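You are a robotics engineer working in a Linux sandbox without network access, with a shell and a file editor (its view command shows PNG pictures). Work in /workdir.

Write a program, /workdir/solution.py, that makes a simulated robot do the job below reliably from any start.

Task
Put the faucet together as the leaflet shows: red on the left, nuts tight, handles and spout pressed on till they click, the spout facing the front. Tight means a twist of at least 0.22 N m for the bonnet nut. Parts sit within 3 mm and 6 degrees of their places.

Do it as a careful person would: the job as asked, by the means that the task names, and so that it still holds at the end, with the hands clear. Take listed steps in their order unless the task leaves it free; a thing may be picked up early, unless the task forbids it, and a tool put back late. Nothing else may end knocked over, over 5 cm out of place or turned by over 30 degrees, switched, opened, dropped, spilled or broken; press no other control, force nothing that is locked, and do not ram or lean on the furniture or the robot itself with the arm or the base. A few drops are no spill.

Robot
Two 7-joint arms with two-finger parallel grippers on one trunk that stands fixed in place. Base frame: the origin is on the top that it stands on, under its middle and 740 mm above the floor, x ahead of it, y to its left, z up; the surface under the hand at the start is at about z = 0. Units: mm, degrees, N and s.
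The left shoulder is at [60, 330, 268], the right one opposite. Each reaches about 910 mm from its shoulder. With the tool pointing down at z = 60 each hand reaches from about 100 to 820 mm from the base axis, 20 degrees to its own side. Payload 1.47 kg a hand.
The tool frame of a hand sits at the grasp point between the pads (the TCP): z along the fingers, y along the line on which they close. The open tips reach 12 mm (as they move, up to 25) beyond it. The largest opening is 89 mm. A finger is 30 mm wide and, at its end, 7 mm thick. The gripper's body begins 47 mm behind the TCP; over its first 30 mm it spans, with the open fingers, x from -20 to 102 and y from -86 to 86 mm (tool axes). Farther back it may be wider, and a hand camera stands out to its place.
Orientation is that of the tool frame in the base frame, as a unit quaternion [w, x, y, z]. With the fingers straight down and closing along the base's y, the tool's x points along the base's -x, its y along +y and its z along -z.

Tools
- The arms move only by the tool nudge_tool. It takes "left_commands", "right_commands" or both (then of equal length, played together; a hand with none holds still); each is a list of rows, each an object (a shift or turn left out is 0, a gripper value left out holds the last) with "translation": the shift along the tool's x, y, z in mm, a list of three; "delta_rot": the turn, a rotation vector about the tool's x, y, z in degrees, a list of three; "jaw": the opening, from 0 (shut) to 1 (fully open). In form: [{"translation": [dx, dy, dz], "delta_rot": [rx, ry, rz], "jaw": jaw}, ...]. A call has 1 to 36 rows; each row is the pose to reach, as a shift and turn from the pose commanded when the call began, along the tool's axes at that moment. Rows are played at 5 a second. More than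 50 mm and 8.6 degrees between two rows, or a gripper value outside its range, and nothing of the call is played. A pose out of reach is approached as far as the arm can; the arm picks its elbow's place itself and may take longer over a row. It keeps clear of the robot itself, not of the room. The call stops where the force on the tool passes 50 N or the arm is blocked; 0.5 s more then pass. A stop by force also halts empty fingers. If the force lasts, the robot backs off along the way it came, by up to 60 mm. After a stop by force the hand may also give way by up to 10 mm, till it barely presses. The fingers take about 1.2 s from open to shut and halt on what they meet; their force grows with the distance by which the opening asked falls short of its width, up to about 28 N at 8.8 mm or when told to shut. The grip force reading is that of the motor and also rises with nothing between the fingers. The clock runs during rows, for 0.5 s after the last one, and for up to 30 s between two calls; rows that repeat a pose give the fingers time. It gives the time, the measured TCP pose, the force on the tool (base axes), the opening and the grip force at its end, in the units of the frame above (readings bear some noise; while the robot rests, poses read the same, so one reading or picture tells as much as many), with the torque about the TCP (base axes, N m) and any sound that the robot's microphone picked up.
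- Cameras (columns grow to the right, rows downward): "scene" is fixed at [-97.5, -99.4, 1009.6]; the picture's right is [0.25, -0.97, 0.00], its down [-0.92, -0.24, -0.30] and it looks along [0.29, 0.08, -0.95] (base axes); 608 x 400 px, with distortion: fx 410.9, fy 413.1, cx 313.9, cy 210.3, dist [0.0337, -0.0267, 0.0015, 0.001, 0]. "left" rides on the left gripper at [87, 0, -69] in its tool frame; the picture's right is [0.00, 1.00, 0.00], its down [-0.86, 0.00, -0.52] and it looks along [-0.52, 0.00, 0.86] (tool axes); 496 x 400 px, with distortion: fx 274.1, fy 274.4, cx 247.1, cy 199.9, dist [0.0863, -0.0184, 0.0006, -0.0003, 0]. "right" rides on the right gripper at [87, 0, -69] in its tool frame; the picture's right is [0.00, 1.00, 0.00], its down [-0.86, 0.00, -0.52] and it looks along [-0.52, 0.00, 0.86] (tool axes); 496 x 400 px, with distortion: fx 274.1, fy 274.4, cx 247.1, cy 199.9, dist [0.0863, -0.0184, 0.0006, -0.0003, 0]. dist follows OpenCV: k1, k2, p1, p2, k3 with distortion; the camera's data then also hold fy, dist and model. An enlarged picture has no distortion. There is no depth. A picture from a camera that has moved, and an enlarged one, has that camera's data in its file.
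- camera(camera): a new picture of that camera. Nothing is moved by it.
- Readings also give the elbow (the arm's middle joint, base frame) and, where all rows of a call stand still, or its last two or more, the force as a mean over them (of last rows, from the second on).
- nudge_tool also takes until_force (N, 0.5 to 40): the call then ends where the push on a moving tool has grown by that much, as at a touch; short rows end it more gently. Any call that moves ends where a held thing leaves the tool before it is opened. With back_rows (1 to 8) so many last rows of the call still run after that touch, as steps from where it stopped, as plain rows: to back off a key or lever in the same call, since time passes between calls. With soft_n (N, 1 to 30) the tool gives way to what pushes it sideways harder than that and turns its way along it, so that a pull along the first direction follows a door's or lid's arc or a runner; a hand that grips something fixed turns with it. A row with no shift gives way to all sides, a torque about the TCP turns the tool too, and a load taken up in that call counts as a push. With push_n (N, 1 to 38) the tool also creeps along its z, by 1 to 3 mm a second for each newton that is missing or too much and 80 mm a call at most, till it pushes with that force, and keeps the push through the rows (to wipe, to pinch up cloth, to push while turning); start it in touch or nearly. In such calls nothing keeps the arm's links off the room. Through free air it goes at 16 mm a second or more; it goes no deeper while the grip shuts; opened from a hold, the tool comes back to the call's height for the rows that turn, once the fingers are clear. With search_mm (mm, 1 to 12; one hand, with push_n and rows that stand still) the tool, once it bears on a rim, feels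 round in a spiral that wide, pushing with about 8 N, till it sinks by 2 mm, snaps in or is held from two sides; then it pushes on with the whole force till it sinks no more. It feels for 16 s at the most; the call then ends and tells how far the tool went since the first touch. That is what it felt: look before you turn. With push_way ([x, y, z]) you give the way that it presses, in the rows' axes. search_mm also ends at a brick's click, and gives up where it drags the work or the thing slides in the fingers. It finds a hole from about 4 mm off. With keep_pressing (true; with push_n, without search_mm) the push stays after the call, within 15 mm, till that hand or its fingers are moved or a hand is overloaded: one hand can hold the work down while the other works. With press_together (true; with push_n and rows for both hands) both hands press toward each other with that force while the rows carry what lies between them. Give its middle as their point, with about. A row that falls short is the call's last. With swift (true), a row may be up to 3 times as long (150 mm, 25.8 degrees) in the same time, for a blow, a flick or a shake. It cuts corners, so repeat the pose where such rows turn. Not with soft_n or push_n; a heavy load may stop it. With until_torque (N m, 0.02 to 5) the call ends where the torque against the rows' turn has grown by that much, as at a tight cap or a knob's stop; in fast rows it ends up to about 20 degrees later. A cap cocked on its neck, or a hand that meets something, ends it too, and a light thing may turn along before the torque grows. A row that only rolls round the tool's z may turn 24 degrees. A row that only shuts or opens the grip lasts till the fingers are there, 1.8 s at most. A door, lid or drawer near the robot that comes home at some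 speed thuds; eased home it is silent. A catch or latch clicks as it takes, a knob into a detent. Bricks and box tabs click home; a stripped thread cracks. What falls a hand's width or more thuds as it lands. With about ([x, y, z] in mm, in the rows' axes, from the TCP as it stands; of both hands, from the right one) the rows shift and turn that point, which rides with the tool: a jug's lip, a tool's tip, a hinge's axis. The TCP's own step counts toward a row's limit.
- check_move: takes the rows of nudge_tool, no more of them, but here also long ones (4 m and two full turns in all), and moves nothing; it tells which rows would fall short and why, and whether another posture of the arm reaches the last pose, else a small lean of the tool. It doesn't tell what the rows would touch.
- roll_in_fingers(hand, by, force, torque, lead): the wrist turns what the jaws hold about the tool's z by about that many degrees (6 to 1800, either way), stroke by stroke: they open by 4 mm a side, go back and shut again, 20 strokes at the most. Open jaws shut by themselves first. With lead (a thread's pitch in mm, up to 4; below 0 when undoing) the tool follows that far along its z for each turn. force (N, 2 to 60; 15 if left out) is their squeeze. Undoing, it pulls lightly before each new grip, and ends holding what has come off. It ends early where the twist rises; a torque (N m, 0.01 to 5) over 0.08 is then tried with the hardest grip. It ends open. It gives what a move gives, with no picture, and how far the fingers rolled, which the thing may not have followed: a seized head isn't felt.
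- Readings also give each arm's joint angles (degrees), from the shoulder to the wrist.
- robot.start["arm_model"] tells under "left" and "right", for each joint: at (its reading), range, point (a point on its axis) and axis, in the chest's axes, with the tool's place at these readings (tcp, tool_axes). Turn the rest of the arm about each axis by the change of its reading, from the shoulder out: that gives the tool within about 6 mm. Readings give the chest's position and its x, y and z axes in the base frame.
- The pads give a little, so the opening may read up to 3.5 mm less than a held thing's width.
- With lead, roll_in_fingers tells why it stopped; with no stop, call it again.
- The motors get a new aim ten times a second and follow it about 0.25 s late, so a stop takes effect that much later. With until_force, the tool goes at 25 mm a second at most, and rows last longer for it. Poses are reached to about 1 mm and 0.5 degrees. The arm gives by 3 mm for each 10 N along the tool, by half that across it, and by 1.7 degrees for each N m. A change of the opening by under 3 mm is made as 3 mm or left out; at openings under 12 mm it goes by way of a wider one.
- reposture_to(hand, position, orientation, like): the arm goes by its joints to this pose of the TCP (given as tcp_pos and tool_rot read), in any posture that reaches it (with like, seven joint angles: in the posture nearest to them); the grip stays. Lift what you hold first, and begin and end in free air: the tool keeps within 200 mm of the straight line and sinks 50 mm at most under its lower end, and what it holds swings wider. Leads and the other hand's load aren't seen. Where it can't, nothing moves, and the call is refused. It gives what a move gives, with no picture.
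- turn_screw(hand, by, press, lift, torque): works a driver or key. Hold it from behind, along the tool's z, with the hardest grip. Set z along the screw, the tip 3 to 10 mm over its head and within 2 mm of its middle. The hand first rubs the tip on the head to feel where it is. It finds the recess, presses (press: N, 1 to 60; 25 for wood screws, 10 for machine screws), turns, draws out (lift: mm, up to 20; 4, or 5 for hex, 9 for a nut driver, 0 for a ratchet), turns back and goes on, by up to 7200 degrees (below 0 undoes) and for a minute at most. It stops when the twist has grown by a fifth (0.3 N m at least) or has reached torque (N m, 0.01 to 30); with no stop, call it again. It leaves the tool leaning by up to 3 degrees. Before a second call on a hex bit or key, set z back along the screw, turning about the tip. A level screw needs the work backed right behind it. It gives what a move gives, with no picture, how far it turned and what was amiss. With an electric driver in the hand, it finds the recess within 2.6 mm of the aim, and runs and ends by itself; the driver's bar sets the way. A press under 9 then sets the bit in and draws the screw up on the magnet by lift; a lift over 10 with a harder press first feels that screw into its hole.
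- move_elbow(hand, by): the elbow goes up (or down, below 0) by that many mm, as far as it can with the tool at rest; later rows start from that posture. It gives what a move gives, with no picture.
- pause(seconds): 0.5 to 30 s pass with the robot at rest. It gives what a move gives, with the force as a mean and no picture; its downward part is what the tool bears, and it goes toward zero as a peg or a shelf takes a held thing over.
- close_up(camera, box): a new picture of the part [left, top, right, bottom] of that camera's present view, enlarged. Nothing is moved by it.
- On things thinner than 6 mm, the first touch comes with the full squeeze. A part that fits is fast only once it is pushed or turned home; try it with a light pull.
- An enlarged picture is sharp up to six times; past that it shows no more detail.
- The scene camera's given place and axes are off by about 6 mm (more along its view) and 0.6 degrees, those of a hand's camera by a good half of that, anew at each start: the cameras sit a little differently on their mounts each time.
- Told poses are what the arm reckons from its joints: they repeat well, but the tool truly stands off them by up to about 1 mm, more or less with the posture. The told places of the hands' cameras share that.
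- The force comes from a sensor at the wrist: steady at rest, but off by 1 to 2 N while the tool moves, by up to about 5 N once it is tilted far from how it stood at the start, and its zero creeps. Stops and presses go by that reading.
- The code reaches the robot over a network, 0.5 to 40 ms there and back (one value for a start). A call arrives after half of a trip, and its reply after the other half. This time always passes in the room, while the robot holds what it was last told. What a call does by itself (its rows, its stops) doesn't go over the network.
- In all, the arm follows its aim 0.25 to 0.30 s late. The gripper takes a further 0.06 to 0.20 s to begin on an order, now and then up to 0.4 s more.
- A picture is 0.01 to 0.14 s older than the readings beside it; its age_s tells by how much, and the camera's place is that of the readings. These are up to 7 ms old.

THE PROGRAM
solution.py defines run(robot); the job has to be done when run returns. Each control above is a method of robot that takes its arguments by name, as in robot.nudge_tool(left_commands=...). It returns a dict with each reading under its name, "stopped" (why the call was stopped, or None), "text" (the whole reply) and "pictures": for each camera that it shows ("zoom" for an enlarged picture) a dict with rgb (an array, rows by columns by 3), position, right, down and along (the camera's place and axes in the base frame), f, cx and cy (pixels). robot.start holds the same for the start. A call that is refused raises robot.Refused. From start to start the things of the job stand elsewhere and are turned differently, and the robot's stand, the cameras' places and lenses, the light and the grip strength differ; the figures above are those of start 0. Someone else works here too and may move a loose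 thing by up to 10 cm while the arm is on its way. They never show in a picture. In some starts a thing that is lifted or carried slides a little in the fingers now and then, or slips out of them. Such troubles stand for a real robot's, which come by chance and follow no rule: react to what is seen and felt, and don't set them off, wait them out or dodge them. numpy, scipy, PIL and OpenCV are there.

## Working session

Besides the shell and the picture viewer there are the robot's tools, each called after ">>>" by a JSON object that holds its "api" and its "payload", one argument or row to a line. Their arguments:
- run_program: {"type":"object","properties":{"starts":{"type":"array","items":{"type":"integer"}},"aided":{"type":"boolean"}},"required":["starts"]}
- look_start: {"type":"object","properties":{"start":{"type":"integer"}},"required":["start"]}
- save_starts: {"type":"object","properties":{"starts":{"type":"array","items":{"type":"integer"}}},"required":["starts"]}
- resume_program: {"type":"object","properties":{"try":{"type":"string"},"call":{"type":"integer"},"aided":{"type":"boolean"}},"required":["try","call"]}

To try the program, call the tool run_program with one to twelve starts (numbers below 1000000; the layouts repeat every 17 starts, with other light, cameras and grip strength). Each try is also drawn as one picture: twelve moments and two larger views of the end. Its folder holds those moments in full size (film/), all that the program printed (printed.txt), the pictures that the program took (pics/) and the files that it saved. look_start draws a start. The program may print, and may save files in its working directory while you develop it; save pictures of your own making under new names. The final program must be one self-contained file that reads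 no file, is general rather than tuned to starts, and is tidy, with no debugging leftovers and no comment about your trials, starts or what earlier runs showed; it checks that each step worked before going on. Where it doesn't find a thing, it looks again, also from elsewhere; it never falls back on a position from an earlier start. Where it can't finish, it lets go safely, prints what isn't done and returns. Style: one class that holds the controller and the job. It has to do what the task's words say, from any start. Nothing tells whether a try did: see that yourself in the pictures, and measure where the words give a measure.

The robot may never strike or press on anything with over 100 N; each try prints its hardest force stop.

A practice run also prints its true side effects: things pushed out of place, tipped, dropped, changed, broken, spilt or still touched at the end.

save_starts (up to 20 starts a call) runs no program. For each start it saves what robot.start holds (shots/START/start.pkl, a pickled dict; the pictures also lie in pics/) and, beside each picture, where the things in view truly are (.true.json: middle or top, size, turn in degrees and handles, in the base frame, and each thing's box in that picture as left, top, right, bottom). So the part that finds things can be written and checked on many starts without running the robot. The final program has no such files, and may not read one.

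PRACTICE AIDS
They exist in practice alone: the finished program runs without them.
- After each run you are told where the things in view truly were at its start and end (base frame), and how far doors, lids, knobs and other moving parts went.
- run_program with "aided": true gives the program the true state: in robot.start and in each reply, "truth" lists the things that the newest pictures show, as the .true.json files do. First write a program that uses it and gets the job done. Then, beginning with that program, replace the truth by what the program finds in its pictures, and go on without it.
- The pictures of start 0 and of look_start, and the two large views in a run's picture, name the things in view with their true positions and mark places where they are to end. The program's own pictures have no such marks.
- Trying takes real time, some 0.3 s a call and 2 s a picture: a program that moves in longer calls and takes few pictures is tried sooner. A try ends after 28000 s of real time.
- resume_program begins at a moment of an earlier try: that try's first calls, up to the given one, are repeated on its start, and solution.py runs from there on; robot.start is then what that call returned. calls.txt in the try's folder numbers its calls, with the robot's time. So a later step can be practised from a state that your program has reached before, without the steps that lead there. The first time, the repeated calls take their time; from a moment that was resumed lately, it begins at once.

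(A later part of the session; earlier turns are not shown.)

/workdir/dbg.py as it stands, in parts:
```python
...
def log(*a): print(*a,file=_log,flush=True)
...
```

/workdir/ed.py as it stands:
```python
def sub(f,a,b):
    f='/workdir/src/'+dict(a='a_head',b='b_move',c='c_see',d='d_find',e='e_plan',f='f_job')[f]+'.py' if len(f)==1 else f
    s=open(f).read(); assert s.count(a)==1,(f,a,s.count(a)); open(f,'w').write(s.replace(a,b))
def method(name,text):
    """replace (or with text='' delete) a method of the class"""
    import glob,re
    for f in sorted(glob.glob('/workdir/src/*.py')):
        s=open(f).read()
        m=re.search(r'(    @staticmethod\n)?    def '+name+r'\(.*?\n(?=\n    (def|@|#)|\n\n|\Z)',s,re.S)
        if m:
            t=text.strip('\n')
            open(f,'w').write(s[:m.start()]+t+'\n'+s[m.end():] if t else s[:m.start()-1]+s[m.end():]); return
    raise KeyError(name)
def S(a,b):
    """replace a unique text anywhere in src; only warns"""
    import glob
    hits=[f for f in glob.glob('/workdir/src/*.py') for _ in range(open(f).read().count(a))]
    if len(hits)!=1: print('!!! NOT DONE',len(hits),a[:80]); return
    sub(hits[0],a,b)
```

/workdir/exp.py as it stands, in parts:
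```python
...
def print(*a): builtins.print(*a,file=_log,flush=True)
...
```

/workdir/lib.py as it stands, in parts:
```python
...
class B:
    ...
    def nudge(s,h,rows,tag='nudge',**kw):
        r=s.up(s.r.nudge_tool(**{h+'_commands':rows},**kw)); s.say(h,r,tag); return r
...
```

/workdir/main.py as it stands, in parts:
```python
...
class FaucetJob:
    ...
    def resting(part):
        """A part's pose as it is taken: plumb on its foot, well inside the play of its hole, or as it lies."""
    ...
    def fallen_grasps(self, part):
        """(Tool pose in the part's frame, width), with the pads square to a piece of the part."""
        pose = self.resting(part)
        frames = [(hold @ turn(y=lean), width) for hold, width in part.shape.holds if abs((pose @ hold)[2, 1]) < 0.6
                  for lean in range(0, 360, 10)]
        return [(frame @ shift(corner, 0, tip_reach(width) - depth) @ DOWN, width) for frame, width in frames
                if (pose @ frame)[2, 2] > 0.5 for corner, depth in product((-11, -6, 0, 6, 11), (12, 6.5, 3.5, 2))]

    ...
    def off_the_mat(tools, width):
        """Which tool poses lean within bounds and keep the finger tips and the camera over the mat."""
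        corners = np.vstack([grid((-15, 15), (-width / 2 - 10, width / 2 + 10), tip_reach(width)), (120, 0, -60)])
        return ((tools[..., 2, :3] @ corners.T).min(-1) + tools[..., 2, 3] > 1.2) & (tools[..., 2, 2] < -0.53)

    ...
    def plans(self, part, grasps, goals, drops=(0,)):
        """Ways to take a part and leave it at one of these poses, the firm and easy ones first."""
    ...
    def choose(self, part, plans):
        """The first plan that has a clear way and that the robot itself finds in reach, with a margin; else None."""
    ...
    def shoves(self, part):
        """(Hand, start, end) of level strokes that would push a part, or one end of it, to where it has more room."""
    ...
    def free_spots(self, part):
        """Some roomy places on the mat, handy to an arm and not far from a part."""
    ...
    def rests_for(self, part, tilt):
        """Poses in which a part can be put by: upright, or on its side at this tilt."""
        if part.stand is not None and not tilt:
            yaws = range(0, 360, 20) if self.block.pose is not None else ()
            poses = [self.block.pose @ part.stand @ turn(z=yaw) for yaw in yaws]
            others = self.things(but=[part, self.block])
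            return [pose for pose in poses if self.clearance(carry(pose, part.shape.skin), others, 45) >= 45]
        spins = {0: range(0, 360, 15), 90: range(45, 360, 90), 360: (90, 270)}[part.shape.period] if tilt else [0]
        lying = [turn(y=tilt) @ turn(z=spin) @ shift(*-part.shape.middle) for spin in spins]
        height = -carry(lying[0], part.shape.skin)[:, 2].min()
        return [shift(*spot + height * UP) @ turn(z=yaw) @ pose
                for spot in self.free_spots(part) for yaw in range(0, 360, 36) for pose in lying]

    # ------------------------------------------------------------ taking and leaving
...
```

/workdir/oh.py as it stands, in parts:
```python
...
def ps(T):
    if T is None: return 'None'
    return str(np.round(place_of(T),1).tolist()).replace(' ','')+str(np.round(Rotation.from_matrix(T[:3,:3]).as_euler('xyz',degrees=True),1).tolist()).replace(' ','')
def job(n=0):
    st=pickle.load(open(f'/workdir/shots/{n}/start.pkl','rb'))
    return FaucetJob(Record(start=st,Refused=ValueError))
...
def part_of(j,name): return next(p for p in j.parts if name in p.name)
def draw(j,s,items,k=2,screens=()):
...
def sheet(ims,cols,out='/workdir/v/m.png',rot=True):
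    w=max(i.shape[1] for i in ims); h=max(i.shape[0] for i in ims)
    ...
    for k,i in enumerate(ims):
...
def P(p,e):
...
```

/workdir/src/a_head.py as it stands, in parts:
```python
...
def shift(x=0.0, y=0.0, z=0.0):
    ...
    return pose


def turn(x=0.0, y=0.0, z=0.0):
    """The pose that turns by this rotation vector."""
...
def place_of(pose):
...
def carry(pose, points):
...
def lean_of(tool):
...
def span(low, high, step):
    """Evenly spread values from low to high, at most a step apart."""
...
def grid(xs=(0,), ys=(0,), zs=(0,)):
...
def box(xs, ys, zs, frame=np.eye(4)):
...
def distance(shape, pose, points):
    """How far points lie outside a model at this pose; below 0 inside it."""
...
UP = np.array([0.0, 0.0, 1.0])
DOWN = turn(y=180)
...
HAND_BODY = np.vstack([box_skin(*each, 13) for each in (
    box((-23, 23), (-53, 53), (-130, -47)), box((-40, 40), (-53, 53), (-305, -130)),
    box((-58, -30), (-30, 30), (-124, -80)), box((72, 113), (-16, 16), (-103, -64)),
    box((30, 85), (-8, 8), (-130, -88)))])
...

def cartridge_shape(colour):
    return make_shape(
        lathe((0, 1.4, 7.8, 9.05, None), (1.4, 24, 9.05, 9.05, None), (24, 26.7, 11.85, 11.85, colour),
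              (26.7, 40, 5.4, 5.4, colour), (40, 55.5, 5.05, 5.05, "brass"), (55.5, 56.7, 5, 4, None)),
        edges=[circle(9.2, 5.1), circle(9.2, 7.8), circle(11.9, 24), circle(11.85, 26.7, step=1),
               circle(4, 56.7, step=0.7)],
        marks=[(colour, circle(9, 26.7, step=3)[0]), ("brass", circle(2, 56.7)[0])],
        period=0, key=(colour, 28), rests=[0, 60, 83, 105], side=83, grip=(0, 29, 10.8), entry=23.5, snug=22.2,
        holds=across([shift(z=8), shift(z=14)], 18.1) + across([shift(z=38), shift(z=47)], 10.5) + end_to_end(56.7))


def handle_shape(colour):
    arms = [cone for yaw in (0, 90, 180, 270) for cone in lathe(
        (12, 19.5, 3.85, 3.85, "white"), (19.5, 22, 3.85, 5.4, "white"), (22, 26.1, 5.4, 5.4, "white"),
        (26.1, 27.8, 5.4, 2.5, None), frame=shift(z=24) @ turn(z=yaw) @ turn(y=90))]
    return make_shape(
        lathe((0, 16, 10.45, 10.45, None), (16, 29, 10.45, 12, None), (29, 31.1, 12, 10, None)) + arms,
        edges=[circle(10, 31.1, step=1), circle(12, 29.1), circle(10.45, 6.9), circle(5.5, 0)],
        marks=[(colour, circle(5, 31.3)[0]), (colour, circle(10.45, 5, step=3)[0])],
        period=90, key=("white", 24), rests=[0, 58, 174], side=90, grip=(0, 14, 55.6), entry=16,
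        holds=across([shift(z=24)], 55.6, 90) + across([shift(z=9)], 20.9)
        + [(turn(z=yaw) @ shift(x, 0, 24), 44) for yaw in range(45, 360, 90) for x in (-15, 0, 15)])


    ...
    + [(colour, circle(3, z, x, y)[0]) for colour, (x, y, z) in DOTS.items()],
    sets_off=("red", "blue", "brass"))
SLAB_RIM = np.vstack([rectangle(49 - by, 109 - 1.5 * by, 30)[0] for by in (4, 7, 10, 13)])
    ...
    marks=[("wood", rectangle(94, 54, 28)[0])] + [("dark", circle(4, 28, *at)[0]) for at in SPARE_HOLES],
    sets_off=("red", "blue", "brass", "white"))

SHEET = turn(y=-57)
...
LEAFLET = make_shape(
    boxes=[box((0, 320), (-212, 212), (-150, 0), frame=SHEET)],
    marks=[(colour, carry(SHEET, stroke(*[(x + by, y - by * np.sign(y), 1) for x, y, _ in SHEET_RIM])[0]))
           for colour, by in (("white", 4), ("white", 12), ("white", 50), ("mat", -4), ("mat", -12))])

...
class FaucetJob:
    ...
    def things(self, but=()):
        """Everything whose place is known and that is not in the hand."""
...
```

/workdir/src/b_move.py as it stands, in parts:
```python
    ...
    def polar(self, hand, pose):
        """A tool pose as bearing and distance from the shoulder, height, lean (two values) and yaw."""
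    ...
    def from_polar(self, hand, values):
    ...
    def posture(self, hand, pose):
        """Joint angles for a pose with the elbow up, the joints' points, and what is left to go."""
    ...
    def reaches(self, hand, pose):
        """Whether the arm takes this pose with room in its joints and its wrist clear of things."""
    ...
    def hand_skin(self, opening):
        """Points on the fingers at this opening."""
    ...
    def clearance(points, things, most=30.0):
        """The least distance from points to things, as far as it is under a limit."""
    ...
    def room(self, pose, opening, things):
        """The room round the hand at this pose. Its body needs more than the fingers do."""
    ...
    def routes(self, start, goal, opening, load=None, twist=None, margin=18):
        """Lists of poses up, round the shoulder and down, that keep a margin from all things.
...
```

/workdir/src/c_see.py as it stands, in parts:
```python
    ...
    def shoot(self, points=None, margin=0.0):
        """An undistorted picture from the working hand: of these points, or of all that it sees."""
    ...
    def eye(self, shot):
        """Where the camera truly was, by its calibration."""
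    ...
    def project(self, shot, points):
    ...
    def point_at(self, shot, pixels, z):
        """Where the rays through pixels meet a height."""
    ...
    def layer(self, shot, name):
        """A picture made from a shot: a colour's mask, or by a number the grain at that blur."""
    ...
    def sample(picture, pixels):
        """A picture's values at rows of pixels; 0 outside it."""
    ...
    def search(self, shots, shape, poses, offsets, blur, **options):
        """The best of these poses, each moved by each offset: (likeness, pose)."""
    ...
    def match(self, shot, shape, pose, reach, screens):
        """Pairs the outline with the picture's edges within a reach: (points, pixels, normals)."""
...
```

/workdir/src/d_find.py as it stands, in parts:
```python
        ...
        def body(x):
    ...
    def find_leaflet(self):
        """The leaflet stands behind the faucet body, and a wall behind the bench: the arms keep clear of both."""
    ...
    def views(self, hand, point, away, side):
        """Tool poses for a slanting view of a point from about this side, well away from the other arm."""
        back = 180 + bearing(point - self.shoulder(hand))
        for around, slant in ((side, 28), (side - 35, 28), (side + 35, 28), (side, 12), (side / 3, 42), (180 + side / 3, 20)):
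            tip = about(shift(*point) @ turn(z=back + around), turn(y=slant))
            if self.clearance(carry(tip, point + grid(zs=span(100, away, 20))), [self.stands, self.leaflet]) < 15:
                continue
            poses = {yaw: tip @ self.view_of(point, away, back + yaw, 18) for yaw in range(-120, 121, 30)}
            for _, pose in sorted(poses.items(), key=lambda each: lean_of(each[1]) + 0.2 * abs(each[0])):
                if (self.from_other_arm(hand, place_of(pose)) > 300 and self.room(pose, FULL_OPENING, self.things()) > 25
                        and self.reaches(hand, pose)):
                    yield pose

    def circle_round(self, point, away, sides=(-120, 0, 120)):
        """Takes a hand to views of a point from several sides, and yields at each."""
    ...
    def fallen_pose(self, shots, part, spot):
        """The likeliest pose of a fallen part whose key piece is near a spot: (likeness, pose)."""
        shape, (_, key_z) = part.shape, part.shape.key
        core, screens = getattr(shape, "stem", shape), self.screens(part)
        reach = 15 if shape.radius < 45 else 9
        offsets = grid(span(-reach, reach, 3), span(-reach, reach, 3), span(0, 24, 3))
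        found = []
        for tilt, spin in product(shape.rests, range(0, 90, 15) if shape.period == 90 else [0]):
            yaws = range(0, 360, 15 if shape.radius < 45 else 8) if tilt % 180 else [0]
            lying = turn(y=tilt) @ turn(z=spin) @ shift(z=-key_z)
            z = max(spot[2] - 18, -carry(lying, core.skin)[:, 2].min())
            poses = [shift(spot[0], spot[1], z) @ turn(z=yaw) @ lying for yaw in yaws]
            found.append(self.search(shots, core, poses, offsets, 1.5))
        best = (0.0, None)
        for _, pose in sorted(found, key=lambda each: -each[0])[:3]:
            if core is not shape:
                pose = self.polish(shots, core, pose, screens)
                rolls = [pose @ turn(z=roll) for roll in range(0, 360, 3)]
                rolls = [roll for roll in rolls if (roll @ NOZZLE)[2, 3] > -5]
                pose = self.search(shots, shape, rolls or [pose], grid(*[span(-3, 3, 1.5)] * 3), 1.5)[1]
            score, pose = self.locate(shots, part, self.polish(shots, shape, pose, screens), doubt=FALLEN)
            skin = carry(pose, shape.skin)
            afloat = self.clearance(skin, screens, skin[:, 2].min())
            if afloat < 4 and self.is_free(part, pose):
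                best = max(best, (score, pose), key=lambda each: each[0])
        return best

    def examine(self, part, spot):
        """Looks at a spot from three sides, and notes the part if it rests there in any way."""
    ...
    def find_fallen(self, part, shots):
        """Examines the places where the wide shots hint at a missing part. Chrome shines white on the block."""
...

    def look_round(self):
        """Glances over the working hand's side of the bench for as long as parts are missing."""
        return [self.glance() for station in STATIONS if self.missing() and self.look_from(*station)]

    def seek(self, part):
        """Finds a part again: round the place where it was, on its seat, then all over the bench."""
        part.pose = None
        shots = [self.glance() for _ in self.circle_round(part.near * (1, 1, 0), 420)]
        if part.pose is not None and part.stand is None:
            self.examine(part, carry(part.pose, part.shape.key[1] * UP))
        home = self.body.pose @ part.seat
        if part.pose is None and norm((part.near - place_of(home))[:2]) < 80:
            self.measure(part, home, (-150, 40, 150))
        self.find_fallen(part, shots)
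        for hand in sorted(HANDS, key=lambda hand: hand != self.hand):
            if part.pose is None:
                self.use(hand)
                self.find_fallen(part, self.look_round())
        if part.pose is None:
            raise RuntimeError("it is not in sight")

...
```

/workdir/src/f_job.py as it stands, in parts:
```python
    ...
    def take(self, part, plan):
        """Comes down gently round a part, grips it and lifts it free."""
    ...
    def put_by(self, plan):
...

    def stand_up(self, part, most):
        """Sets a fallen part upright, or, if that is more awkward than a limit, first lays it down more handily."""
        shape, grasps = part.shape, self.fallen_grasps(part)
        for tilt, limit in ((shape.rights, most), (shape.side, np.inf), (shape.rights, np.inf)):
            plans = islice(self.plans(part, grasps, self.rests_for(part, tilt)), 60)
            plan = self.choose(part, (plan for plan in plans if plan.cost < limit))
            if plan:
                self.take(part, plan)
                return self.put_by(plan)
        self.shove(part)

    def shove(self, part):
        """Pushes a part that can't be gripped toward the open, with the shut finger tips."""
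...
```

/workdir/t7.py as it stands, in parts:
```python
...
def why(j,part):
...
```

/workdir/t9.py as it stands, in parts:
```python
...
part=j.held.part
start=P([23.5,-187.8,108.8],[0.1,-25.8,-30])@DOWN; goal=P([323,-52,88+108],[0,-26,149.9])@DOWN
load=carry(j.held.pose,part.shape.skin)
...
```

View /workdir/v/m.png

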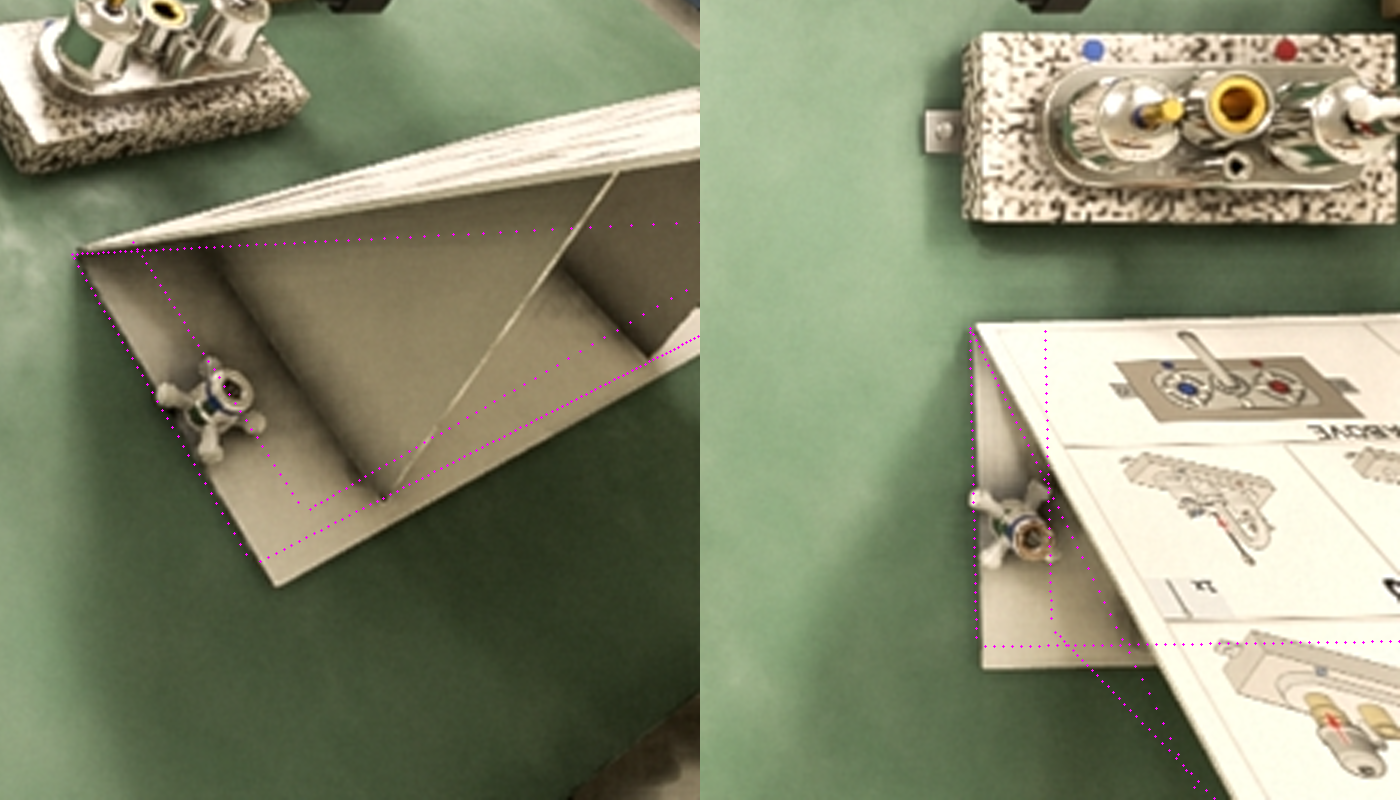

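```bash
cd /workdir && cat > t10.py <<'EOF'
from oh import *
j=job(8)
def px(u,v): return (np.array([699-u%700,799-v])+.5)/3-.5
for k,flat,edge in((173,[(78,248),(277,585),(385,498),(650,358)],[(699,156),(400,203)]),(204,[(975,323),(983,667)],[(1230,798),(1127,610)])):
    s=load(f'runs/027_start59/s{k}',j); L=inv(j.leaflet.pose)
    print([carry(L,j.point_at(s,px(*p),3)) for p in flat])
    e=carry(L,place_of(j.eye(s)))
    for p,y in [(p,-210) for p in edge]+([((615,172),-128)] if k==173 else []):
        q=carry(L,j.point_at(s,px(*p),3)); t=(y-e[1])/(q[1]-e[1]); r=e+t*(q-e); print('  ',r,np.degrees(np.arctan2(r[2],r[0])))
s=load('runs/027_start59/s160',j); e=carry(L,place_of(j.eye(s)))
q=carry(L,j.point_at(s,[495-138,399-283],3)); t=(-210-e[1])/(q[1]-e[1]); print(e,e+t*(q-e))
EOF
python3 t10.py; cat >> t9.py <<'EOF'
a,b=j.polar('left',start),j.polar('left',goal); print(a,b,j.posture('left',goal)[0])
for dx in range(0,200,30):
    st=shift(dx,0,100)@start; print(dx,j.clearance(carry(st,points),[j.stands]),j.posture('left',st)[0],j.posture('left',st)[2])
st=shift(196,0,100)@start; c=j.polar('left',st)
for t in np.linspace(0,1,11):
    v=c+t*(b-c); v[5]=c[5]+t*180; p=j.from_polar('left',v); print(j.clearance(carry(p,points),[j.stands]),j.posture('left',p)[0],j.posture('left',p)[2])
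EOF
python3 t9.py | tail -19
```

```text
[array([  -0.55, -203.75,    3.  ]), array([ 191.78, -203.92,    3.  ]), array([ 180.5 , -119.32,    3.  ]), array([178.56, 133.29,   3.  ])]
   [ 148.26 -210.    258.39] 60.15414312351143
   [ 106.76 -210.    185.73] 60.10776571180244
   [ 125.04 -128.    200.75] 58.08335430693497
[array([   0.1, -206.9,    3. ]), array([ 191.48, -206.39,    3.  ])]
   [ 119.54 -210.    214.75] 60.89671566217276
   [  87.98 -210.    158.95] 61.03643428572198
[ 133.63 -122.97  366.96] [ 147.41 -210.    263.54]
[-94.04 518.99 108.8  -12.81 -22.4  -29.98] [-55.46 463.64 196.    13.04  22.49 149.9 ] [50.75 20.28  0.   94.85  8.88 89.33 18.62]
0 27.007587863252496 [102.8    5.51   0.   117.74 -31.35  53.14 -88.84] 0.043768275088716044
30 12.317327007692839 [ 99.12   4.39   0.   119.42 -31.57  51.06 -91.79] 0.054220534871877744
60 1.733747774677056 [ 95.36   3.61   0.   120.69 -31.67  49.01 -94.92] 0.06686770504299193
90 0.8767947128930302 [ 91.57   3.18   0.   121.53 -31.62  47.01 -98.21] 0.06333578225056516
120 10.010024404162095 [  87.76    3.11    0.    121.96  -31.42   45.07 -101.64] 0.0621481323775701
150 24.81844292964189 [  83.99    3.39    0.    121.97  -31.04   43.22 -105.19] 0.11855924025596497
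180 30.0 [  80.28    4.01    0.    121.57  -30.49   41.49 -108.86] 0.20971129422477364
30.0 [  78.35    4.48    0.    121.18  -30.11   40.62 -110.85] 0.2606973952268895
30.0 [  75.61    4.24    0.    120.43  -21.86   42.77 -101.84] 0.03461067615058859
30.0 [ 72.85   4.43   0.   119.06 -14.65  46.07 -91.89] 0.006275420801456939
30.0 [ 69.99   5.04   0.   117.19  -8.64  50.22 -80.89] 0.21858153080060705
30.0 [ 67.1    6.15   0.   114.77  -3.8   55.12 -68.8 ] 0.101727570033688
30.0 [ 64.17   7.67   0.   112.    -0.    60.45 -55.79] 0.07142304087252241
30.0 [ 61.28   9.58   0.   108.93   2.94  66.07 -41.99] 0.0770723706897283
30.0 [ 58.45  11.84   0.   105.63   5.17  71.84 -27.52] 0.09225868937020028
30.0 [ 55.74  14.41   0.   102.15   6.83  77.68 -12.51] 0.128734267031655
30.0 [53.17 17.24  0.   98.54  8.04 83.53  2.94] 0.2198119728361866
30.0 [50.75 20.28  0.   94.85  8.88 89.33 18.74] 0.4239162588521744
```

```bash
cd /workdir && cat > e1.py <<'EOF'
from ed import *
S('''        for ahead, radius in product((False, True), (None, 480, 360)):
''','''        exits = list(grid(1, (0, 0.45, -0.45))) if min(start[0, 3], goal[0, 3]) < 200 else []
        for ahead, radius in product([0 * UP] + exits, (None, 480, 360)):
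''')
S("shift(max(220 - pose[0, 3], 0) * ahead)","shift(*max(220 - pose[0, 3], 0) * ahead)")
S("inner[1]] if ahead else drawn","inner[1]] if ahead.any() else drawn")
S("SHEET = turn(y=-57)","SHEET = turn(y=-60)")
S('''    boxes=[box((0, 320), (-212, 212), (-150, 0), frame=SHEET)],
''','''    boxes=[box((0, 310), (-213, 213), (-8, 0), frame=SHEET), box((0, 235), (-132, 132), (-160, 0), frame=SHEET),
           box((0, 193), (-210, 210), (0, 3))],
''')
EOF
python3 e1.py; python3 t9.py | head -9; cat > t8.py <<'EOF'
from oh import *
j=job(0); seen=set(); out=[]
for d in sorted(glob.glob('runs/027*')):
    fs=sorted(glob.glob(d+'/*find_leaflet.pkl'))[:2]
    shots=[load(f,j) for f in fs]
    x,y,_=place_of(j.body.pose)
    poses = [shift(x + 200, y) @ turn(z=yaw) for yaw in range(-24, 25, 4)]
    sc,pose = j.search(shots, LEAFLET, poses, grid(span(-130, 200, 8), span(-350, 350, 20)), 1.0)
    sc, pose = j.search(shots, LEAFLET, [pose @ turn(z=yaw) for yaw in range(-4, 5)], grid(span(-12, 12, 2), span(-30, 30, 3)), 1.0)
    print(d,f'leaflet {sc:.2f}',ps(pose@shift(96)))
EOF
python3 t8.py
```

```text
runs/027_start56/s100_held_shots.pkl
0 0 0 [101.3   14.87   0.   122.66 -39.2   40.78 -78.86]
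0 -64 0 [100.2   23.03   0.   122.65 -46.64  34.31 -70.58]
2 0 0 [101.05  14.8    0.   122.78 -39.26  40.64 -79.01]
2 -64 0 [ 99.94  22.97   0.   122.75 -46.76  34.17 -70.69]
4 0 0 [100.8   14.73   0.   122.89 -39.33  40.49 -79.17]
4 -64 0 [ 99.69  22.92   0.   122.86 -46.87  34.04 -70.81]
8 0 1 [100.3   14.6    0.   123.11 -39.46  40.21 -79.48]
8 -64 1 [ 99.17  22.81   0.   123.05 -47.11  33.76 -71.04]
runs/027_start51 leaflet 0.92 [603.4,-74.3,0.0][0.0,0.0,3.0]
runs/027_start52 leaflet 0.82 [671.3,-137.1,0.0][0.0,0.0,0.0]
runs/027_start53 leaflet 0.83 [662.2,-303.1,0.0][0.0,0.0,-3.0]
runs/027_start54 leaflet 0.79 [644.7,-70.1,0.0][0.0,0.0,1.0]
runs/027_start55 leaflet 0.82 [613.3,74.7,0.0][0.0,0.0,3.0]
runs/027_start56 leaflet 0.85 [594.2,87.3,0.0][0.0,0.0,3.0]
runs/027_start57 leaflet 0.89 [660.0,24.4,0.0][0.0,0.0,-1.0]
runs/027_start58 leaflet 0.76 [657.5,-355.0,0.0][0.0,0.0,3.0]
runs/027_start59 leaflet 0.86 [570.2,58.6,0.0][0.0,0.0,1.0]
```

```bash
cd /workdir && head -6 t9.py > t11.py && cat >> t11.py <<'EOF'
load=carry(j.held.pose,part.shape.skin)
points = np.vstack([j.hand_skin(42)[::3], HAND_BODY,load])
print(len(list(j.routes(start,goal,41.6,load,-78,margin=9))))
for z in (0,100):
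  for dy in (-20,0,10,20,40,60):
    print(z,dy,[round(j.clearance(carry(shift(dx,dy,z)@start,points),[j.stands])) for dx in range(0,200,15)])
EOF
python3 t11.py
```

```text
runs/027_start56/s100_held_shots.pkl
3
0 -20 [10, 5, 3, 3, 0, -1, 0, 4, 10, 17, 24, 30, 30, 30]
0 0 [28, 25, 23, 21, 19, 18, 19, 23, 28, 30, 30, 30, 30, 30]
0 10 [30, 30, 30, 30, 28, 23, 18, 19, 23, 30, 30, 30, 30, 30]
0 20 [30, 30, 30, 29, 21, 14, 9, 9, 15, 24, 30, 30, 30, 30]
0 40 [27, 26, 19, 11, 4, -4, -11, -10, 0, 13, 25, 30, 30, 30]
0 60 [12, 9, 1, -6, -14, -21, -28, -21, -11, 2, 16, 16, 20, 30]
100 -20 [8, 4, -5, -12, -18, -20, -19, -14, -7, 0, 8, 17, 28, 30]
100 0 [27, 20, 12, 6, 2, 0, 1, 4, 10, 17, 25, 30, 30, 30]
100 10 [30, 29, 21, 15, 12, 10, 11, 14, 19, 26, 30, 30, 30, 30]
100 20 [30, 30, 30, 25, 21, 14, 9, 9, 15, 24, 30, 30, 30, 30]
100 40 [30, 26, 19, 11, 4, -4, -11, -10, 0, 13, 25, 30, 30, 30]
100 60 [16, 9, 1, -6, -14, -21, -28, -21, -11, 2, 16, 28, 30, 30]
```

```bash
cd /workdir && cat > e1.py <<'EOF'
from ed import *
S("(0, 0.45, -0.45)","(0, 0.18, -0.18)")
EOF
python3 e1.py; python3 t9.py | head -9
```

```text
runs/027_start56/s100_held_shots.pkl
0 0 1 [101.3   14.87   0.   122.66 -39.2   40.78 -78.86]
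0 -64 1 [100.2   23.03   0.   122.65 -46.64  34.31 -70.58]
2 0 1 [101.05  14.8    0.   122.78 -39.26  40.64 -79.01]
2 -64 1 [ 99.94  22.97   0.   122.75 -46.76  34.17 -70.69]
4 0 1 [100.8   14.73   0.   122.89 -39.33  40.49 -79.17]
4 -64 1 [ 99.69  22.92   0.   122.86 -46.87  34.04 -70.81]
8 0 2 [100.3   14.6    0.   123.11 -39.46  40.21 -79.48]
8 -64 2 [ 99.17  22.81   0.   123.05 -47.11  33.76 -71.04]
```

```bash
cd /workdir && cat > t12.py <<'EOF'
import glob,re,numpy as np
for d in sorted(glob.glob('runs/0[12]*')):
    try: L=open(d+'/log.txt').read().split('\n')
    except: continue
    body=None
    for i,l in enumerate(L):
        m=re.match(r'\s+faucet body \[([^\]]*)\]',l)
        if m: body=np.array(eval(m[1]))
        m=re.match(r' choose (.*) (left|right) take \[([^\]]*)\]',l)
        if m: name,take=m[1],np.array(eval(m[3]))
        m=re.match(r'   #\d+ ([\d.]+) \w nudge(\d+) .*?\[([^\]]*)\].*row (\d+).*left the tool',l)
        if m and body is not None:
            at=np.array(eval(m[3])); land=None
            for l2 in L[i:i+400]:
                m2=re.match(r' fallen_pose .*\] (0\.[5-9]\d|0\.4[5-9]) \[([^\]]*)\](\[[^\]]*\])',l2)
                if m2: land=np.array(eval(m2[2])); e=m2[3]; break
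                if l2.startswith(' choose'): break
            print(d[5:],name,f'row {m[4]}/{m[2]} from pick',round(np.linalg.norm((at-take)[:2])),'up',round((at-take)[2]),'rel body',np.round(at-body)[:2],'land',None if land is None else (round(np.linalg.norm((land-at)[:2])),land[2].item(),e))
EOF
python3 t12.py
```

```text
017_start3 hot bonnet nut row 9/16 from pick 185 up 123 rel body [ -65. -129.] land None
017_start3 cold trim bell row 8/14 from pick 231 up 109 rel body [ -17. -180.] land None
017_start4 cold cartridge row 8/16 from pick 135 up 90 rel body [  14. -268.] land (61, 9.4, '[-51.0,78.2,129.1]')
017_start6 cold trim bell row 6/12 from pick 3 up 32 rel body [-130. -168.] land None
019_start4 hot trim bell row 12/12 from pick 1 up 65 rel body [128. -13.] land None
019_start4 cold trim bell row 11/12 from pick 1 up 60 rel body [-140.    9.] land None
021_start7 spout collar row 7/11 from pick 92 up 101 rel body [-54. -25.] land None
021_start9 cold cartridge row 7/11 from pick 55 up 107 rel body [-35. -33.] land (280, 6.7, '[30.2,81.1,154.9]')
022_start11 spout row 6/6 from pick 1 up 31 rel body [ -3. 542.] land (77, 18.3, '[-94.4,-1.4,127.9]')
022_start11 spout row 7/7 from pick 1 up 30 rel body [ -2. 541.] land (76, 18.4, '[-94.3,-1.2,127.6]')
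022_start13 spout row 1/6 from pick 1 up 35 rel body [155. 584.] land (62, 18.6, '[94.1,0.6,-52.2]')
022_start13 spout row 6/6 from pick 1 up 30 rel body [142. 573.] land (75, 18.7, '[94.0,0.7,-55.0]')
022_start9 spout collar row 7/17 from pick 90 up 99 rel body [ 137. -106.] land (29, 20.2, '[-149.4,82.1,-37.7]')
022_start9 spout collar row 5/7 from pick 0 up 90 rel body [ -31. -469.] land (43, 23.1, '[-179.8,0.1,-179.1]')
025_start3 hot handle row 5/22 from pick 40 up 92 rel body [  39. -275.] land None
025_start8 hot handle row 11/23 from pick 173 up 114 rel body [  69. -172.] land (128, 30.7, '[179.1,-0.1,-125.7]')
026_start11 spout row 6/6 from pick 1 up 30 rel body [ 56. 140.] land (56, 19.0, '[-97.9,-34.6,-138.1]')
026_start11 cold trim bell row 13/19 from pick 200 up 150 rel body [  88. -109.] land (66, 0.4, '[-0.1,0.1,1.2]')
026_start13 cold cartridge row 8/19 from pick 110 up 100 rel body [-185.   19.] land (24, 8.6, '[-50.0,78.2,-116.3]')
026_start16 cold trim bell row 9/15 from pick 175 up 127 rel body [ -81. -115.] land (121, 36.5, '[179.7,-1.1,74.0]')
027_start52 cold cartridge row 15/25 from pick 219 up 129 rel body [  5. 115.] land (135, 8.7, '[40.7,80.4,34.5]')
027_start52 cold handle row 4/15 from pick 37 up 93 rel body [ 122. -182.] land (37, -0.2, '[0.0,-0.1,5.9]')
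027_start59 spout collar row 6/6 from pick 2 up 30 rel body [-97. -45.] land (1, 0.1, '[0.3,-0.0,-3.6]')
027_start59 cold handle row 8/16 from pick 88 up 108 rel body [ 115. -133.] land None
```

```bash
cd /workdir && cat > e1.py <<'EOF'
from ed import *
S('''    def look_round(self):''','''    def likely_spots(self, shots, part, places):
        """Where its key piece would be if a part rested at one of these places, by the shots' edges, the best first."""
        shape, core, screens = part.shape, getattr(part.shape, "stem", part.shape), self.screens(part)
        low, high = places.min(0) - 2 * core.radius, places.max(0) + 2 * core.radius
        xs, ys, zs = np.arange(low[0], high[0], 2), np.arange(low[1], high[1], 2), np.arange(1, 104, 2)
        free = np.all([distance(thing.shape, thing.pose, grid(xs, ys, zs)) > 0 for thing in screens], 0)
        floor = 2 * free.reshape(len(ys), len(xs), -1).argmax(2).astype(np.float32)
        found = []
        for pose in (pose for tilt in {*shape.rests, *range(0, 181, 30)} for poses in lying_poses(shape, tilt) for pose in poses):
            skin = carry(pose, core.skin)
            heights = (self.sample(floor, ((places - low)[:, None] + skin)[..., :2] / 2) - skin[:, 2]).max(1)
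            score, pose = self.search(shots, core, [shift(*places.mean(0)) @ pose],
                                      np.c_[places[:, :2], heights] - places.mean(0), 1.5)
            found.append((score, carry(pose, shape.key[1] * UP)))
        spots = []
        for _, spot in sorted(found, key=lambda each: -each[0]):
            if all(norm(spot - other) > 15 for other in spots):
                spots.append(spot)
        return spots

    def find_on_things(self, part):
        """Looks for a part where its colours don't give it away: on the faucet body, the block and the leaflet's foot."""
        tops = [carry(thing.pose, top) for thing in self.things() for top in getattr(thing.shape, "tops", ())]
        for places in sorted(tops, key=lambda places: norm(places - part.near, axis=1).min()):
            if part.pose is None:
                shots = [self.shoot(places, 25) for _ in self.circle_round(places.mean(0), 330)]
                for spot in self.likely_spots(shots, part, places)[:2] if shots else ():
                    if part.pose is None:
                        self.examine(part, spot)

    def look_round(self):''')
S('''        for tilt, spin in product(shape.rests, range(0, 90, 15) if shape.period == 90 else [0]):
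            yaws = range(0, 360, 15 if shape.radius < 45 else 8) if tilt % 180 else [0]
            lying = turn(y=tilt) @ turn(z=spin) @ shift(z=-key_z)
            z = max(spot[2] - 18, -carry(lying, core.skin)[:, 2].min())
            poses = [shift(spot[0], spot[1], z) @ turn(z=yaw) @ lying for yaw in yaws]
            found.append(self.search(shots, core, poses, offsets, 1.5))
''','''        for poses in (poses for tilt in shape.rests for poses in lying_poses(shape, tilt)):
            z = max(spot[2] - 18, -carry(poses[0], core.skin)[:, 2].min())
            found.append(self.search(shots, core, shift(spot[0], spot[1], z) @ poses, offsets, 1.5))
''')
S('''        shape, (_, key_z) = part.shape, part.shape.key
        core, screens = getattr(shape, "stem", shape), self.screens(part)
''','''        shape, core, screens = part.shape, getattr(part.shape, "stem", part.shape), self.screens(part)
''')
S('''def cartridge_shape(colour):''','''def lying_poses(shape, tilt):
    """For each way in which a part can be rolled at this tilt, its poses all round, with its key piece at the origin."""
    yaws = range(0, 360, 15 if shape.radius < 45 else 8) if tilt % 180 else [0]
    return [[turn(z=yaw) @ turn(y=tilt) @ turn(z=roll) @ shift(z=-shape.key[1]) for yaw in yaws]
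            for roll in (range(0, 90, 15) if shape.period == 90 else [0])]


def cartridge_shape(colour):''')
S('''                self.find_fallen(part, self.look_round())
''','''                self.find_fallen(part, self.look_round())
        self.find_on_things(part)
''')
S('''    sets_off=("red", "blue", "brass"))''','''    sets_off=("red", "blue", "brass"), tops=[grid(span(-64, 64, 4), span(-128, 128, 4), 45)])''')
S('''    sets_off=("red", "blue", "brass", "white"))''','''    sets_off=("red", "blue", "brass", "white"), tops=[grid(span(-112, 112, 4), span(-72, 72, 4), 35)])''')
S('''("mat", -4), ("mat", -12))])''','''("mat", -4), ("mat", -12))],
    tops=[grid(span(20, 200, 4), side * span(132, 224, 4), 15) for side in (1, -1)])''')
EOF
python3 e1.py; cat > t13.py <<'EOF'
from oh import *
j=job(8)
shots=[load(f'runs/027_start59/s{k}',j) for k in (171,173,204)]
part=part_of(j,'cold handle'); 
places=carry(j.leaflet.pose,LEAFLET.tops[1]); t=time.time()
sp=j.likely_spots(shots,part,places); print(sp[:3],time.time()-t)
sc,pose=j.fallen_pose(shots,part,sp[0]); print(sc,ps(pose),time.time()-t)
for side in (-120,0,120): print([ps(v@DOWN) for v in islice(j.views('right',places.mean(0),330,side),2)])
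part.pose=pose; part.near=place_of(pose)
for tilt in (0,90):
    p=next(j.plans(part,j.fallen_grasps(part),j.rests_for(part,tilt)),None); print(tilt,p and (p.cost,ps(pose@p.grasp@DOWN)),time.time()-t)
print([(h,ps(a@DOWN),ps(b@DOWN)) for h,a,b in islice(j.shoves(part),2)],time.time()-t)
EOF
python3 t13.py
```

```text
[array([516.76, -93.38, 102.33]), array([536.48, -77.03, 109.22]), array([516.62, -85.38,  80.48])] 81.51165580749512
0.0 None 103.7991464138031
[]
[]
['[636.3,-239.6,224.7][-29.2,15.8,-137.1]', '[559.1,-222.9,236.9][-25.3,4.8,166.4]']Traceback (most recent call last):
  File "/workdir/t13.py", line 9, in <module>
    part.pose=pose; part.near=place_of(pose)
                              ~~~~~~~~^^^^^^
  File "<string>", line 43, in place_of
TypeError: 'NoneType' object is not subscriptable
```

```bash
cd /workdir && cat > t13.py <<'EOF'
from oh import *
j=job(8)
shots=[load(f'runs/027_start59/s{k}',j) for k in (171,173,204)]
j.leaflet.pose=P([570.2,58.6,0],[0,0,1])@shift(-96)
part=part_of(j,'cold handle'); 
t=time.time()
sc,pose=j.fallen_pose(shots,part,np.array([587,-135,12.])); print(sc,ps(pose),time.time()-t)
ims=[]
for s in shots:
    c=np.round(j.project(s,np.array([587,-135,19.]))[0]).astype(int)
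    cut=lambda im,k:im[(c[1]-35)*k:(c[1]+35)*k,(c[0]-35)*k:(c[0]+35)*k]
    ims.append(cut(draw(j,s,[(part.shape,pose)],4),4))
    ims.append(cv2.resize(cut((np.dstack([j.layer(s,'white'),j.layer(s,'plain'),j.layer(s,'blue')])*255).astype(np.uint8),1),None,fx=4,fy=4))
sheet(ims,6)
EOF
python3 t13.py
```

```text
0.19503116283960667 [586.7,-134.0,33.3][178.3,-0.2,145.1] 24.78460168838501
```

View /workdir/v/m.png

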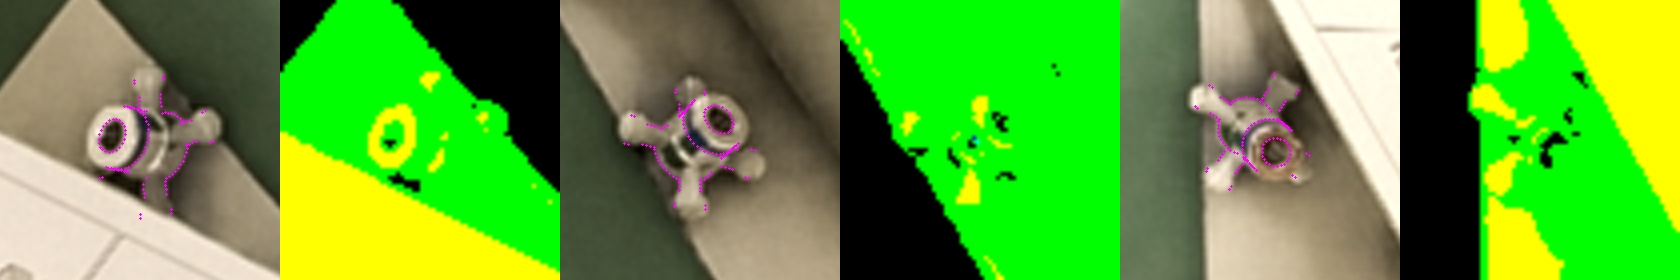

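```bash
cd /workdir && cat > e1.py <<'EOF'
from ed import *
S('''(12, 19.5, 3.85, 3.85, "white"), (19.5, 22, 3.85, 5.4, "white"), (22, 26.1, 5.4, 5.4, "white"),''','''(12, 19.5, 3.85, 3.85, "plain"), (19.5, 22, 3.85, 5.4, "plain"), (22, 26.1, 5.4, 5.4, "plain"),''')
S('''        for around, slant in ((side, 28), (side - 35, 28), (side + 35, 28), (side, 12), (side / 3, 42), (180 + side / 3, 20)):
''','''        for around, slant in ((side, 28), (side - 35, 28), (side + 35, 28), (side, 12), (side / 3, 42),
                              (side / 3 + 180, 20), (side / 4 + 90, 40), (side / 4 - 90, 40)):
''')
method('likely_spots','''
    def likely_spots(self, shots, part, places):
        """Where its key piece would be if a part rested at one of these places, the likeliest in the shots first."""
        shape, core, screens = part.shape, getattr(part.shape, "stem", part.shape), self.screens(part)
        middle, low, high = places.mean(0), places.min(0) - 2 * core.radius, places.max(0) + 2 * core.radius
        xs, ys, zs = np.arange(low[0], high[0], 2), np.arange(low[1], high[1], 2), np.arange(1, 104, 2)
        solid = np.any([distance(thing.shape, thing.pose, grid(xs, ys, zs)) < 0 for thing in screens], 0)
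        floor = 2 * solid.reshape(len(ys), len(xs), -1).cumprod(2).sum(2).astype(np.float32)
        tilts = list(shape.rests) + [tilt for tilt in range(0, 181, 30) if min(abs(np.subtract(shape.rests, tilt))) > 12]
        found, spots = [], []
        for pose in (pose for tilt in tilts for poses in lying_poses(shape, tilt)[::2] for pose in poses):
            skin = carry(pose, core.skin)
            heights = (self.sample(floor, ((places - low)[:, None] + skin)[..., :2] / 2) - skin[:, 2]).max(1)
            offsets = (np.c_[places[:, :2], heights] - middle)[heights + skin[:, 2].min() < 2 * middle[2]]
            if len(offsets):
                found.append(self.search(shots, core, [shift(*middle) @ pose], offsets, 1.5))
        for _, pose in sorted(found, key=lambda each: -each[0]):
            spot = carry(pose, shape.key[1] * UP)
            if all(norm(spot - other) > 15 for other in spots):
                spots.append(spot)
        return spots
''')
S("side * span(132, 224, 4), 15)","side * span(132, 224, 4), 5)")
EOF
python3 e1.py; cat > t13.py <<'EOF'
from oh import *
j=job(8)
shots=[load(f'runs/027_start59/s{k}',j) for k in (171,173,204)]
j.leaflet.pose=P([570.2,58.6,0],[0,0,1])@shift(-96)
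part=part_of(j,'cold handle'); 
places=carry(j.leaflet.pose,LEAFLET.tops[1]); t=time.time()
sp=j.likely_spots(shots,part,places); print(sp[:3],time.time()-t)
sc,pose=j.fallen_pose(shots,part,sp[0]); print(sc,ps(pose),time.time()-t)
for side in (-120,0,120): print([ps(v@DOWN) for v in islice(j.views('right',places.mean(0),330,side),2)])
part.pose=pose; part.near=place_of(pose)
for tilt in (0,90):
    p=next(j.plans(part,j.fallen_grasps(part),j.rests_for(part,tilt)),None); print(tilt,p and (p.cost,ps(pose@p.grasp@DOWN)),time.time()-t)
print([(h,ps(a@DOWN),ps(b@DOWN)) for h,a,b in islice(j.shoves(part),2)],time.time()-t)
EOF
python3 t13.py
```

```text
[array([ 585.55, -133.16,   10.1 ]), array([ 529.84, -150.14,   27.33]), array([ 549.97, -157.79,   25.05])] 30.22070860862732
0.37639241555813713 [586.7,-133.9,33.2][-178.3,0.5,-34.7] 50.75718855857849
['[541.0,-225.5,221.1][-19.6,-17.0,111.6]', '[572.3,-223.7,226.4][0.0,-22.0,81.8]']
['[600.4,-234.4,221.1][-19.6,-17.0,141.6]', '[626.5,-217.2,226.4][0.0,-22.0,111.8]']
['[559.6,-220.0,226.9][-25.3,4.8,166.7]', '[562.3,-248.1,212.2][-29.5,18.2,-167.5]']
0 None 51.2853741645813
90 None 52.38059949874878
[] 64.23686480522156
```

```bash
cd /workdir && cat t7.py | head -30; cat > t13.py <<'EOF'
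from oh import *
from t7 import why
j=job(8)
shots=[load(f'runs/027_start59/s{k}',j) for k in (171,173,204)]
j.leaflet.pose=P([570.2,58.6,0],[0,0,1])@shift(-96)
part=part_of(j,'cold handle'); 
part.pose=P([586.7,-133.9,33.2],[-178.3,0.5,-34.7]); part.near=place_of(part.pose)
why(j,part)
EOF
python3 t13.py | tail -20
```

```text
from oh import *
from collections import Counter
def why(j,part):
  G=j.fallen_grasps(part); print(len(G)); pose=j.resting(part)
  things=j.things(but=[part])
  for tilt in (part.shape.rights,part.shape.side):
    goals=np.array(j.rests_for(part,tilt)); print([s for s in j.free_spots(part)])
    c=Counter()
    for g,w in G:
        T=pose@g
        if not j.off_the_mat(T,w): c['mat']+=1; continue
        if not j.off_the_mat(goals@g,w).any(): c['goalmat']+=1; continue
        if min(j.room(shift(z=u)@T,w+gap,[Record(shape=part.shape,pose=pose)]) for u,gap in((0,3),(20,14)))<=0.5: c['own']+=1; continue
        if j.room(T,w,things)<1: c['room']+=1; continue
        if min(j.room(shift(z=u)@T,w+7,things) for u in(0,15,35,70))<1: c['roomup']+=1; continue
        if not any(j.stance(h,T,w,things) for h in HANDS): c['stance']+=1; continue
        c['pick']+=1
    print(tilt,c)
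if __name__=='__main__':
  j=job(); s=load('runs/021_start9/s298',j); part=part_of(j,'cold cart'); part.pose=P(*eval(open('v/p.txt').read())); part.near=place_of(part.pose)
  why(j,part)
  sheet([draw(j,load('runs/021_start9/s29%d'%k),[(part.shape,part.pose)],1) for k in (7,8)]+[load(f).rgb for f in sorted(glob.glob('runs/021_start9/s*glance.png'))[-2:]],2)
9600
[array([ 500.  , -272.88,    0.  ]), array([ 500.  , -431.41,    0.  ]), array([ 440.  , -570.12,    0.  ])]
0 Counter({'goalmat': 5462, 'mat': 4138})
[array([ 500.  , -272.88,    0.  ]), array([ 500.  , -431.41,    0.  ]), array([ 440.  , -570.12,    0.  ])]
90 Counter({'goalmat': 5110, 'mat': 4138, 'own': 262, 'room': 90})
```

```bash
cd /workdir && cat > e1.py <<'EOF'
from ed import *
S('''        lying = [turn(y=tilt) @ turn(z=spin) @ shift(*-part.shape.middle) for spin in spins]
        height = -carry(lying[0], part.shape.skin)[:, 2].min()
        return [shift(*spot + height * UP) @ turn(z=yaw) @ pose
                for spot in self.free_spots(part) for yaw in range(0, 360, 36) for pose in lying]
''','''        return self.in_the_open(part, [turn(y=tilt) @ turn(z=spin) for spin in spins])

    def in_the_open(self, part, attitudes):
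        """Poses of a part on roomy places of the mat, in these attitudes and facing any way."""
        lying = [shift(*-carry(attitude, part.shape.middle)) @ attitude for attitude in attitudes]
        height = -carry(lying[0], part.shape.skin)[:, 2].min()
        return [shift(*spot + height * UP) @ turn(z=yaw) @ pose
                for spot in self.free_spots(part) for yaw in range(0, 360, 36) for pose in lying]
''')
method('stand_up','''
    def stand_up(self, part, most):
        """Sets a fallen part upright or, if that is more awkward than a limit, first lays it down more handily."""
        grasps, standing = self.fallen_grasps(part), self.rests_for(part, part.shape.rights)
        for goals, limit in ((standing, most), (self.rests_for(part, part.shape.side), np.inf), (standing, np.inf),
                             (self.in_the_open(part, [self.resting(part)]), np.inf)):
            plan = self.choose(part, (plan for plan in islice(self.plans(part, grasps, goals), 60) if plan.cost < limit))
            if plan:
                self.take(part, plan)
                return self.put_by(plan)
        self.shove(part)
''')
EOF
python3 e1.py; cat >> t13.py <<'EOF'
t=time.time()
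for p in islice(j.plans(part,j.fallen_grasps(part),j.in_the_open(part,[j.resting(part)])),0,12,2): print(p.cost,p.width,ps(part.pose@p.grasp@DOWN),ps(p.goal),time.time()-t)
EOF
sed -i '/^why/d' t13.py; python3 t13.py
```

```text
(no output)
```

```bash
cd /workdir && cat >> t13.py <<'EOF'
pose=j.resting(part); things=j.things(but=[part]); out=[]
for g,w in j.fallen_grasps(part):
    T=pose@g
    if j.off_the_mat(T,w):
        r=j.room(T,w,things)
        if r>-3: out.append((r,w,ps(T@DOWN),round(lean_of(T)),min(j.room(shift(z=u)@T,w+gap,[Record(shape=part.shape,pose=pose)]) for u,gap in((0,3),(20,14))),[round(j.room(shift(z=u)@T,w+7,things),1) for u in (0,15,35,70)],j.reaches('right',T)))
print(len(out))
for o in sorted(out,key=lambda o:-o[0])[:14]: print(*[np.round(x,1) if not isinstance(x,str) else x for x in o])
EOF
python3 t13.py
```

```text
49Traceback (most recent call last):
  File "/workdir/t13.py", line 17, in <module>
    for o in sorted(out,key=lambda o:-o[0])[:14]: print(*[np.round(x,1) if not isinstance(x,str) else x for x in o])
                                                          ~~~~~~~~^^^^^
    return _wrapfunc(a, 'round', decimals=decimals, out=out)
    return _wrapit(obj, method, *args, **kwds)
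    result = getattr(arr, method)(*args, **kwds)
numpy._core._exceptions._UFuncOutputCastingError: Cannot cast ufunc 'multiply' output from dtype('float64') to dtype('bool') with casting rule 'same_kind'
```

```bash
cd /workdir && sed -i "s/j.reaches('right',T)))/int(j.reaches('right',T))))/" t13.py && python3 t13.py | head -10
```

```text
49
8.7 20.9 [592.9,-147.4,41.3][-1.6,-41.3,116.4] 41 -0.4 [ 8.7  5.2  0.2 -4.9] 1
8.3 20.9 [592.5,-146.5,40.2][-1.6,-41.3,116.4] 41 -1.1 [ 8.3  4.3 -0.6 -5.8] 1
6.1 20.9 [591.7,-144.7,37.9][-1.6,-41.3,116.4] 41 -2.4 [ 6.1  2.7 -2.  -6.8] 1
5.6 20.9 [600.2,-150.0,38.1][-1.8,-30.9,131.2] 31 0.6 [ 5.6 -0.4 -5.  -8.5] 0
5.6 20.9 [594.9,-151.4,37.4][-1.6,-41.3,116.4] 41 -1.9 [ 5.9 10.1  5.4 -0.8] 1
5.5 20.9 [590.1,-153.0,37.3][-1.1,-41.6,101.0] 42 -1.9 [5.6 6.6 4.6 1. ] 1
5.1 20.9 [599.7,-149.4,36.8][-1.8,-30.9,131.2] 31 0.9 [ 5.1 -0.5 -4.8 -8.3] 0
4.4 20.9 [594.5,-150.5,36.2][-1.6,-41.3,116.4] 41 -1.4 [ 4.6  9.4  4.7 -1.7] 1
4.4 20.9 [589.9,-152.0,36.2][-1.1,-41.6,101.0] 42 -1.4 [4.5 5.6 3.6 0.2] 1
```

```bash
cd /workdir && cat > e1.py <<'EOF'
from ed import *
S('''        spots = [np.r_[spot[:2], max(skin[:, 2].min(), 0) + 3] for spot in (skin.mean(0), spine[0], spine[-1])]
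''','''        heights = max(skin[:, 2].min(), 0) + 3, skin[:, 2].mean()
        spots = [np.r_[spot[:2], z] for z in heights for spot in (skin.mean(0), spine[0], spine[-1])]
''')
S("product((0, 25, 45), ways, spots)","product((0, 25, 50), ways, spots)")
EOF
python3 e1.py; head -7 t13.py > t14.py; cat >> t14.py <<'EOF'
t=time.time()
print([(h,ps(a@DOWN),ps(b@DOWN)) for h,a,b in islice(j.shoves(part),3)],time.time()-t)
EOF
python3 t14.py
```

```text
[('right', '[612.1,-109.5,37.5][-40.1,32.8,-132.3]', '[574.6,-174.5,37.5][-40.1,32.8,-132.3]'), ('right', '[612.1,-109.5,37.5][40.1,-32.8,47.7]', '[574.6,-174.5,37.5][40.1,-32.8,47.7]'), ('right', '[611.8,-110.2,37.5][-40.1,32.8,-132.3]', '[574.3,-175.1,37.5][-40.1,32.8,-132.3]')] 15.778066396713257
```

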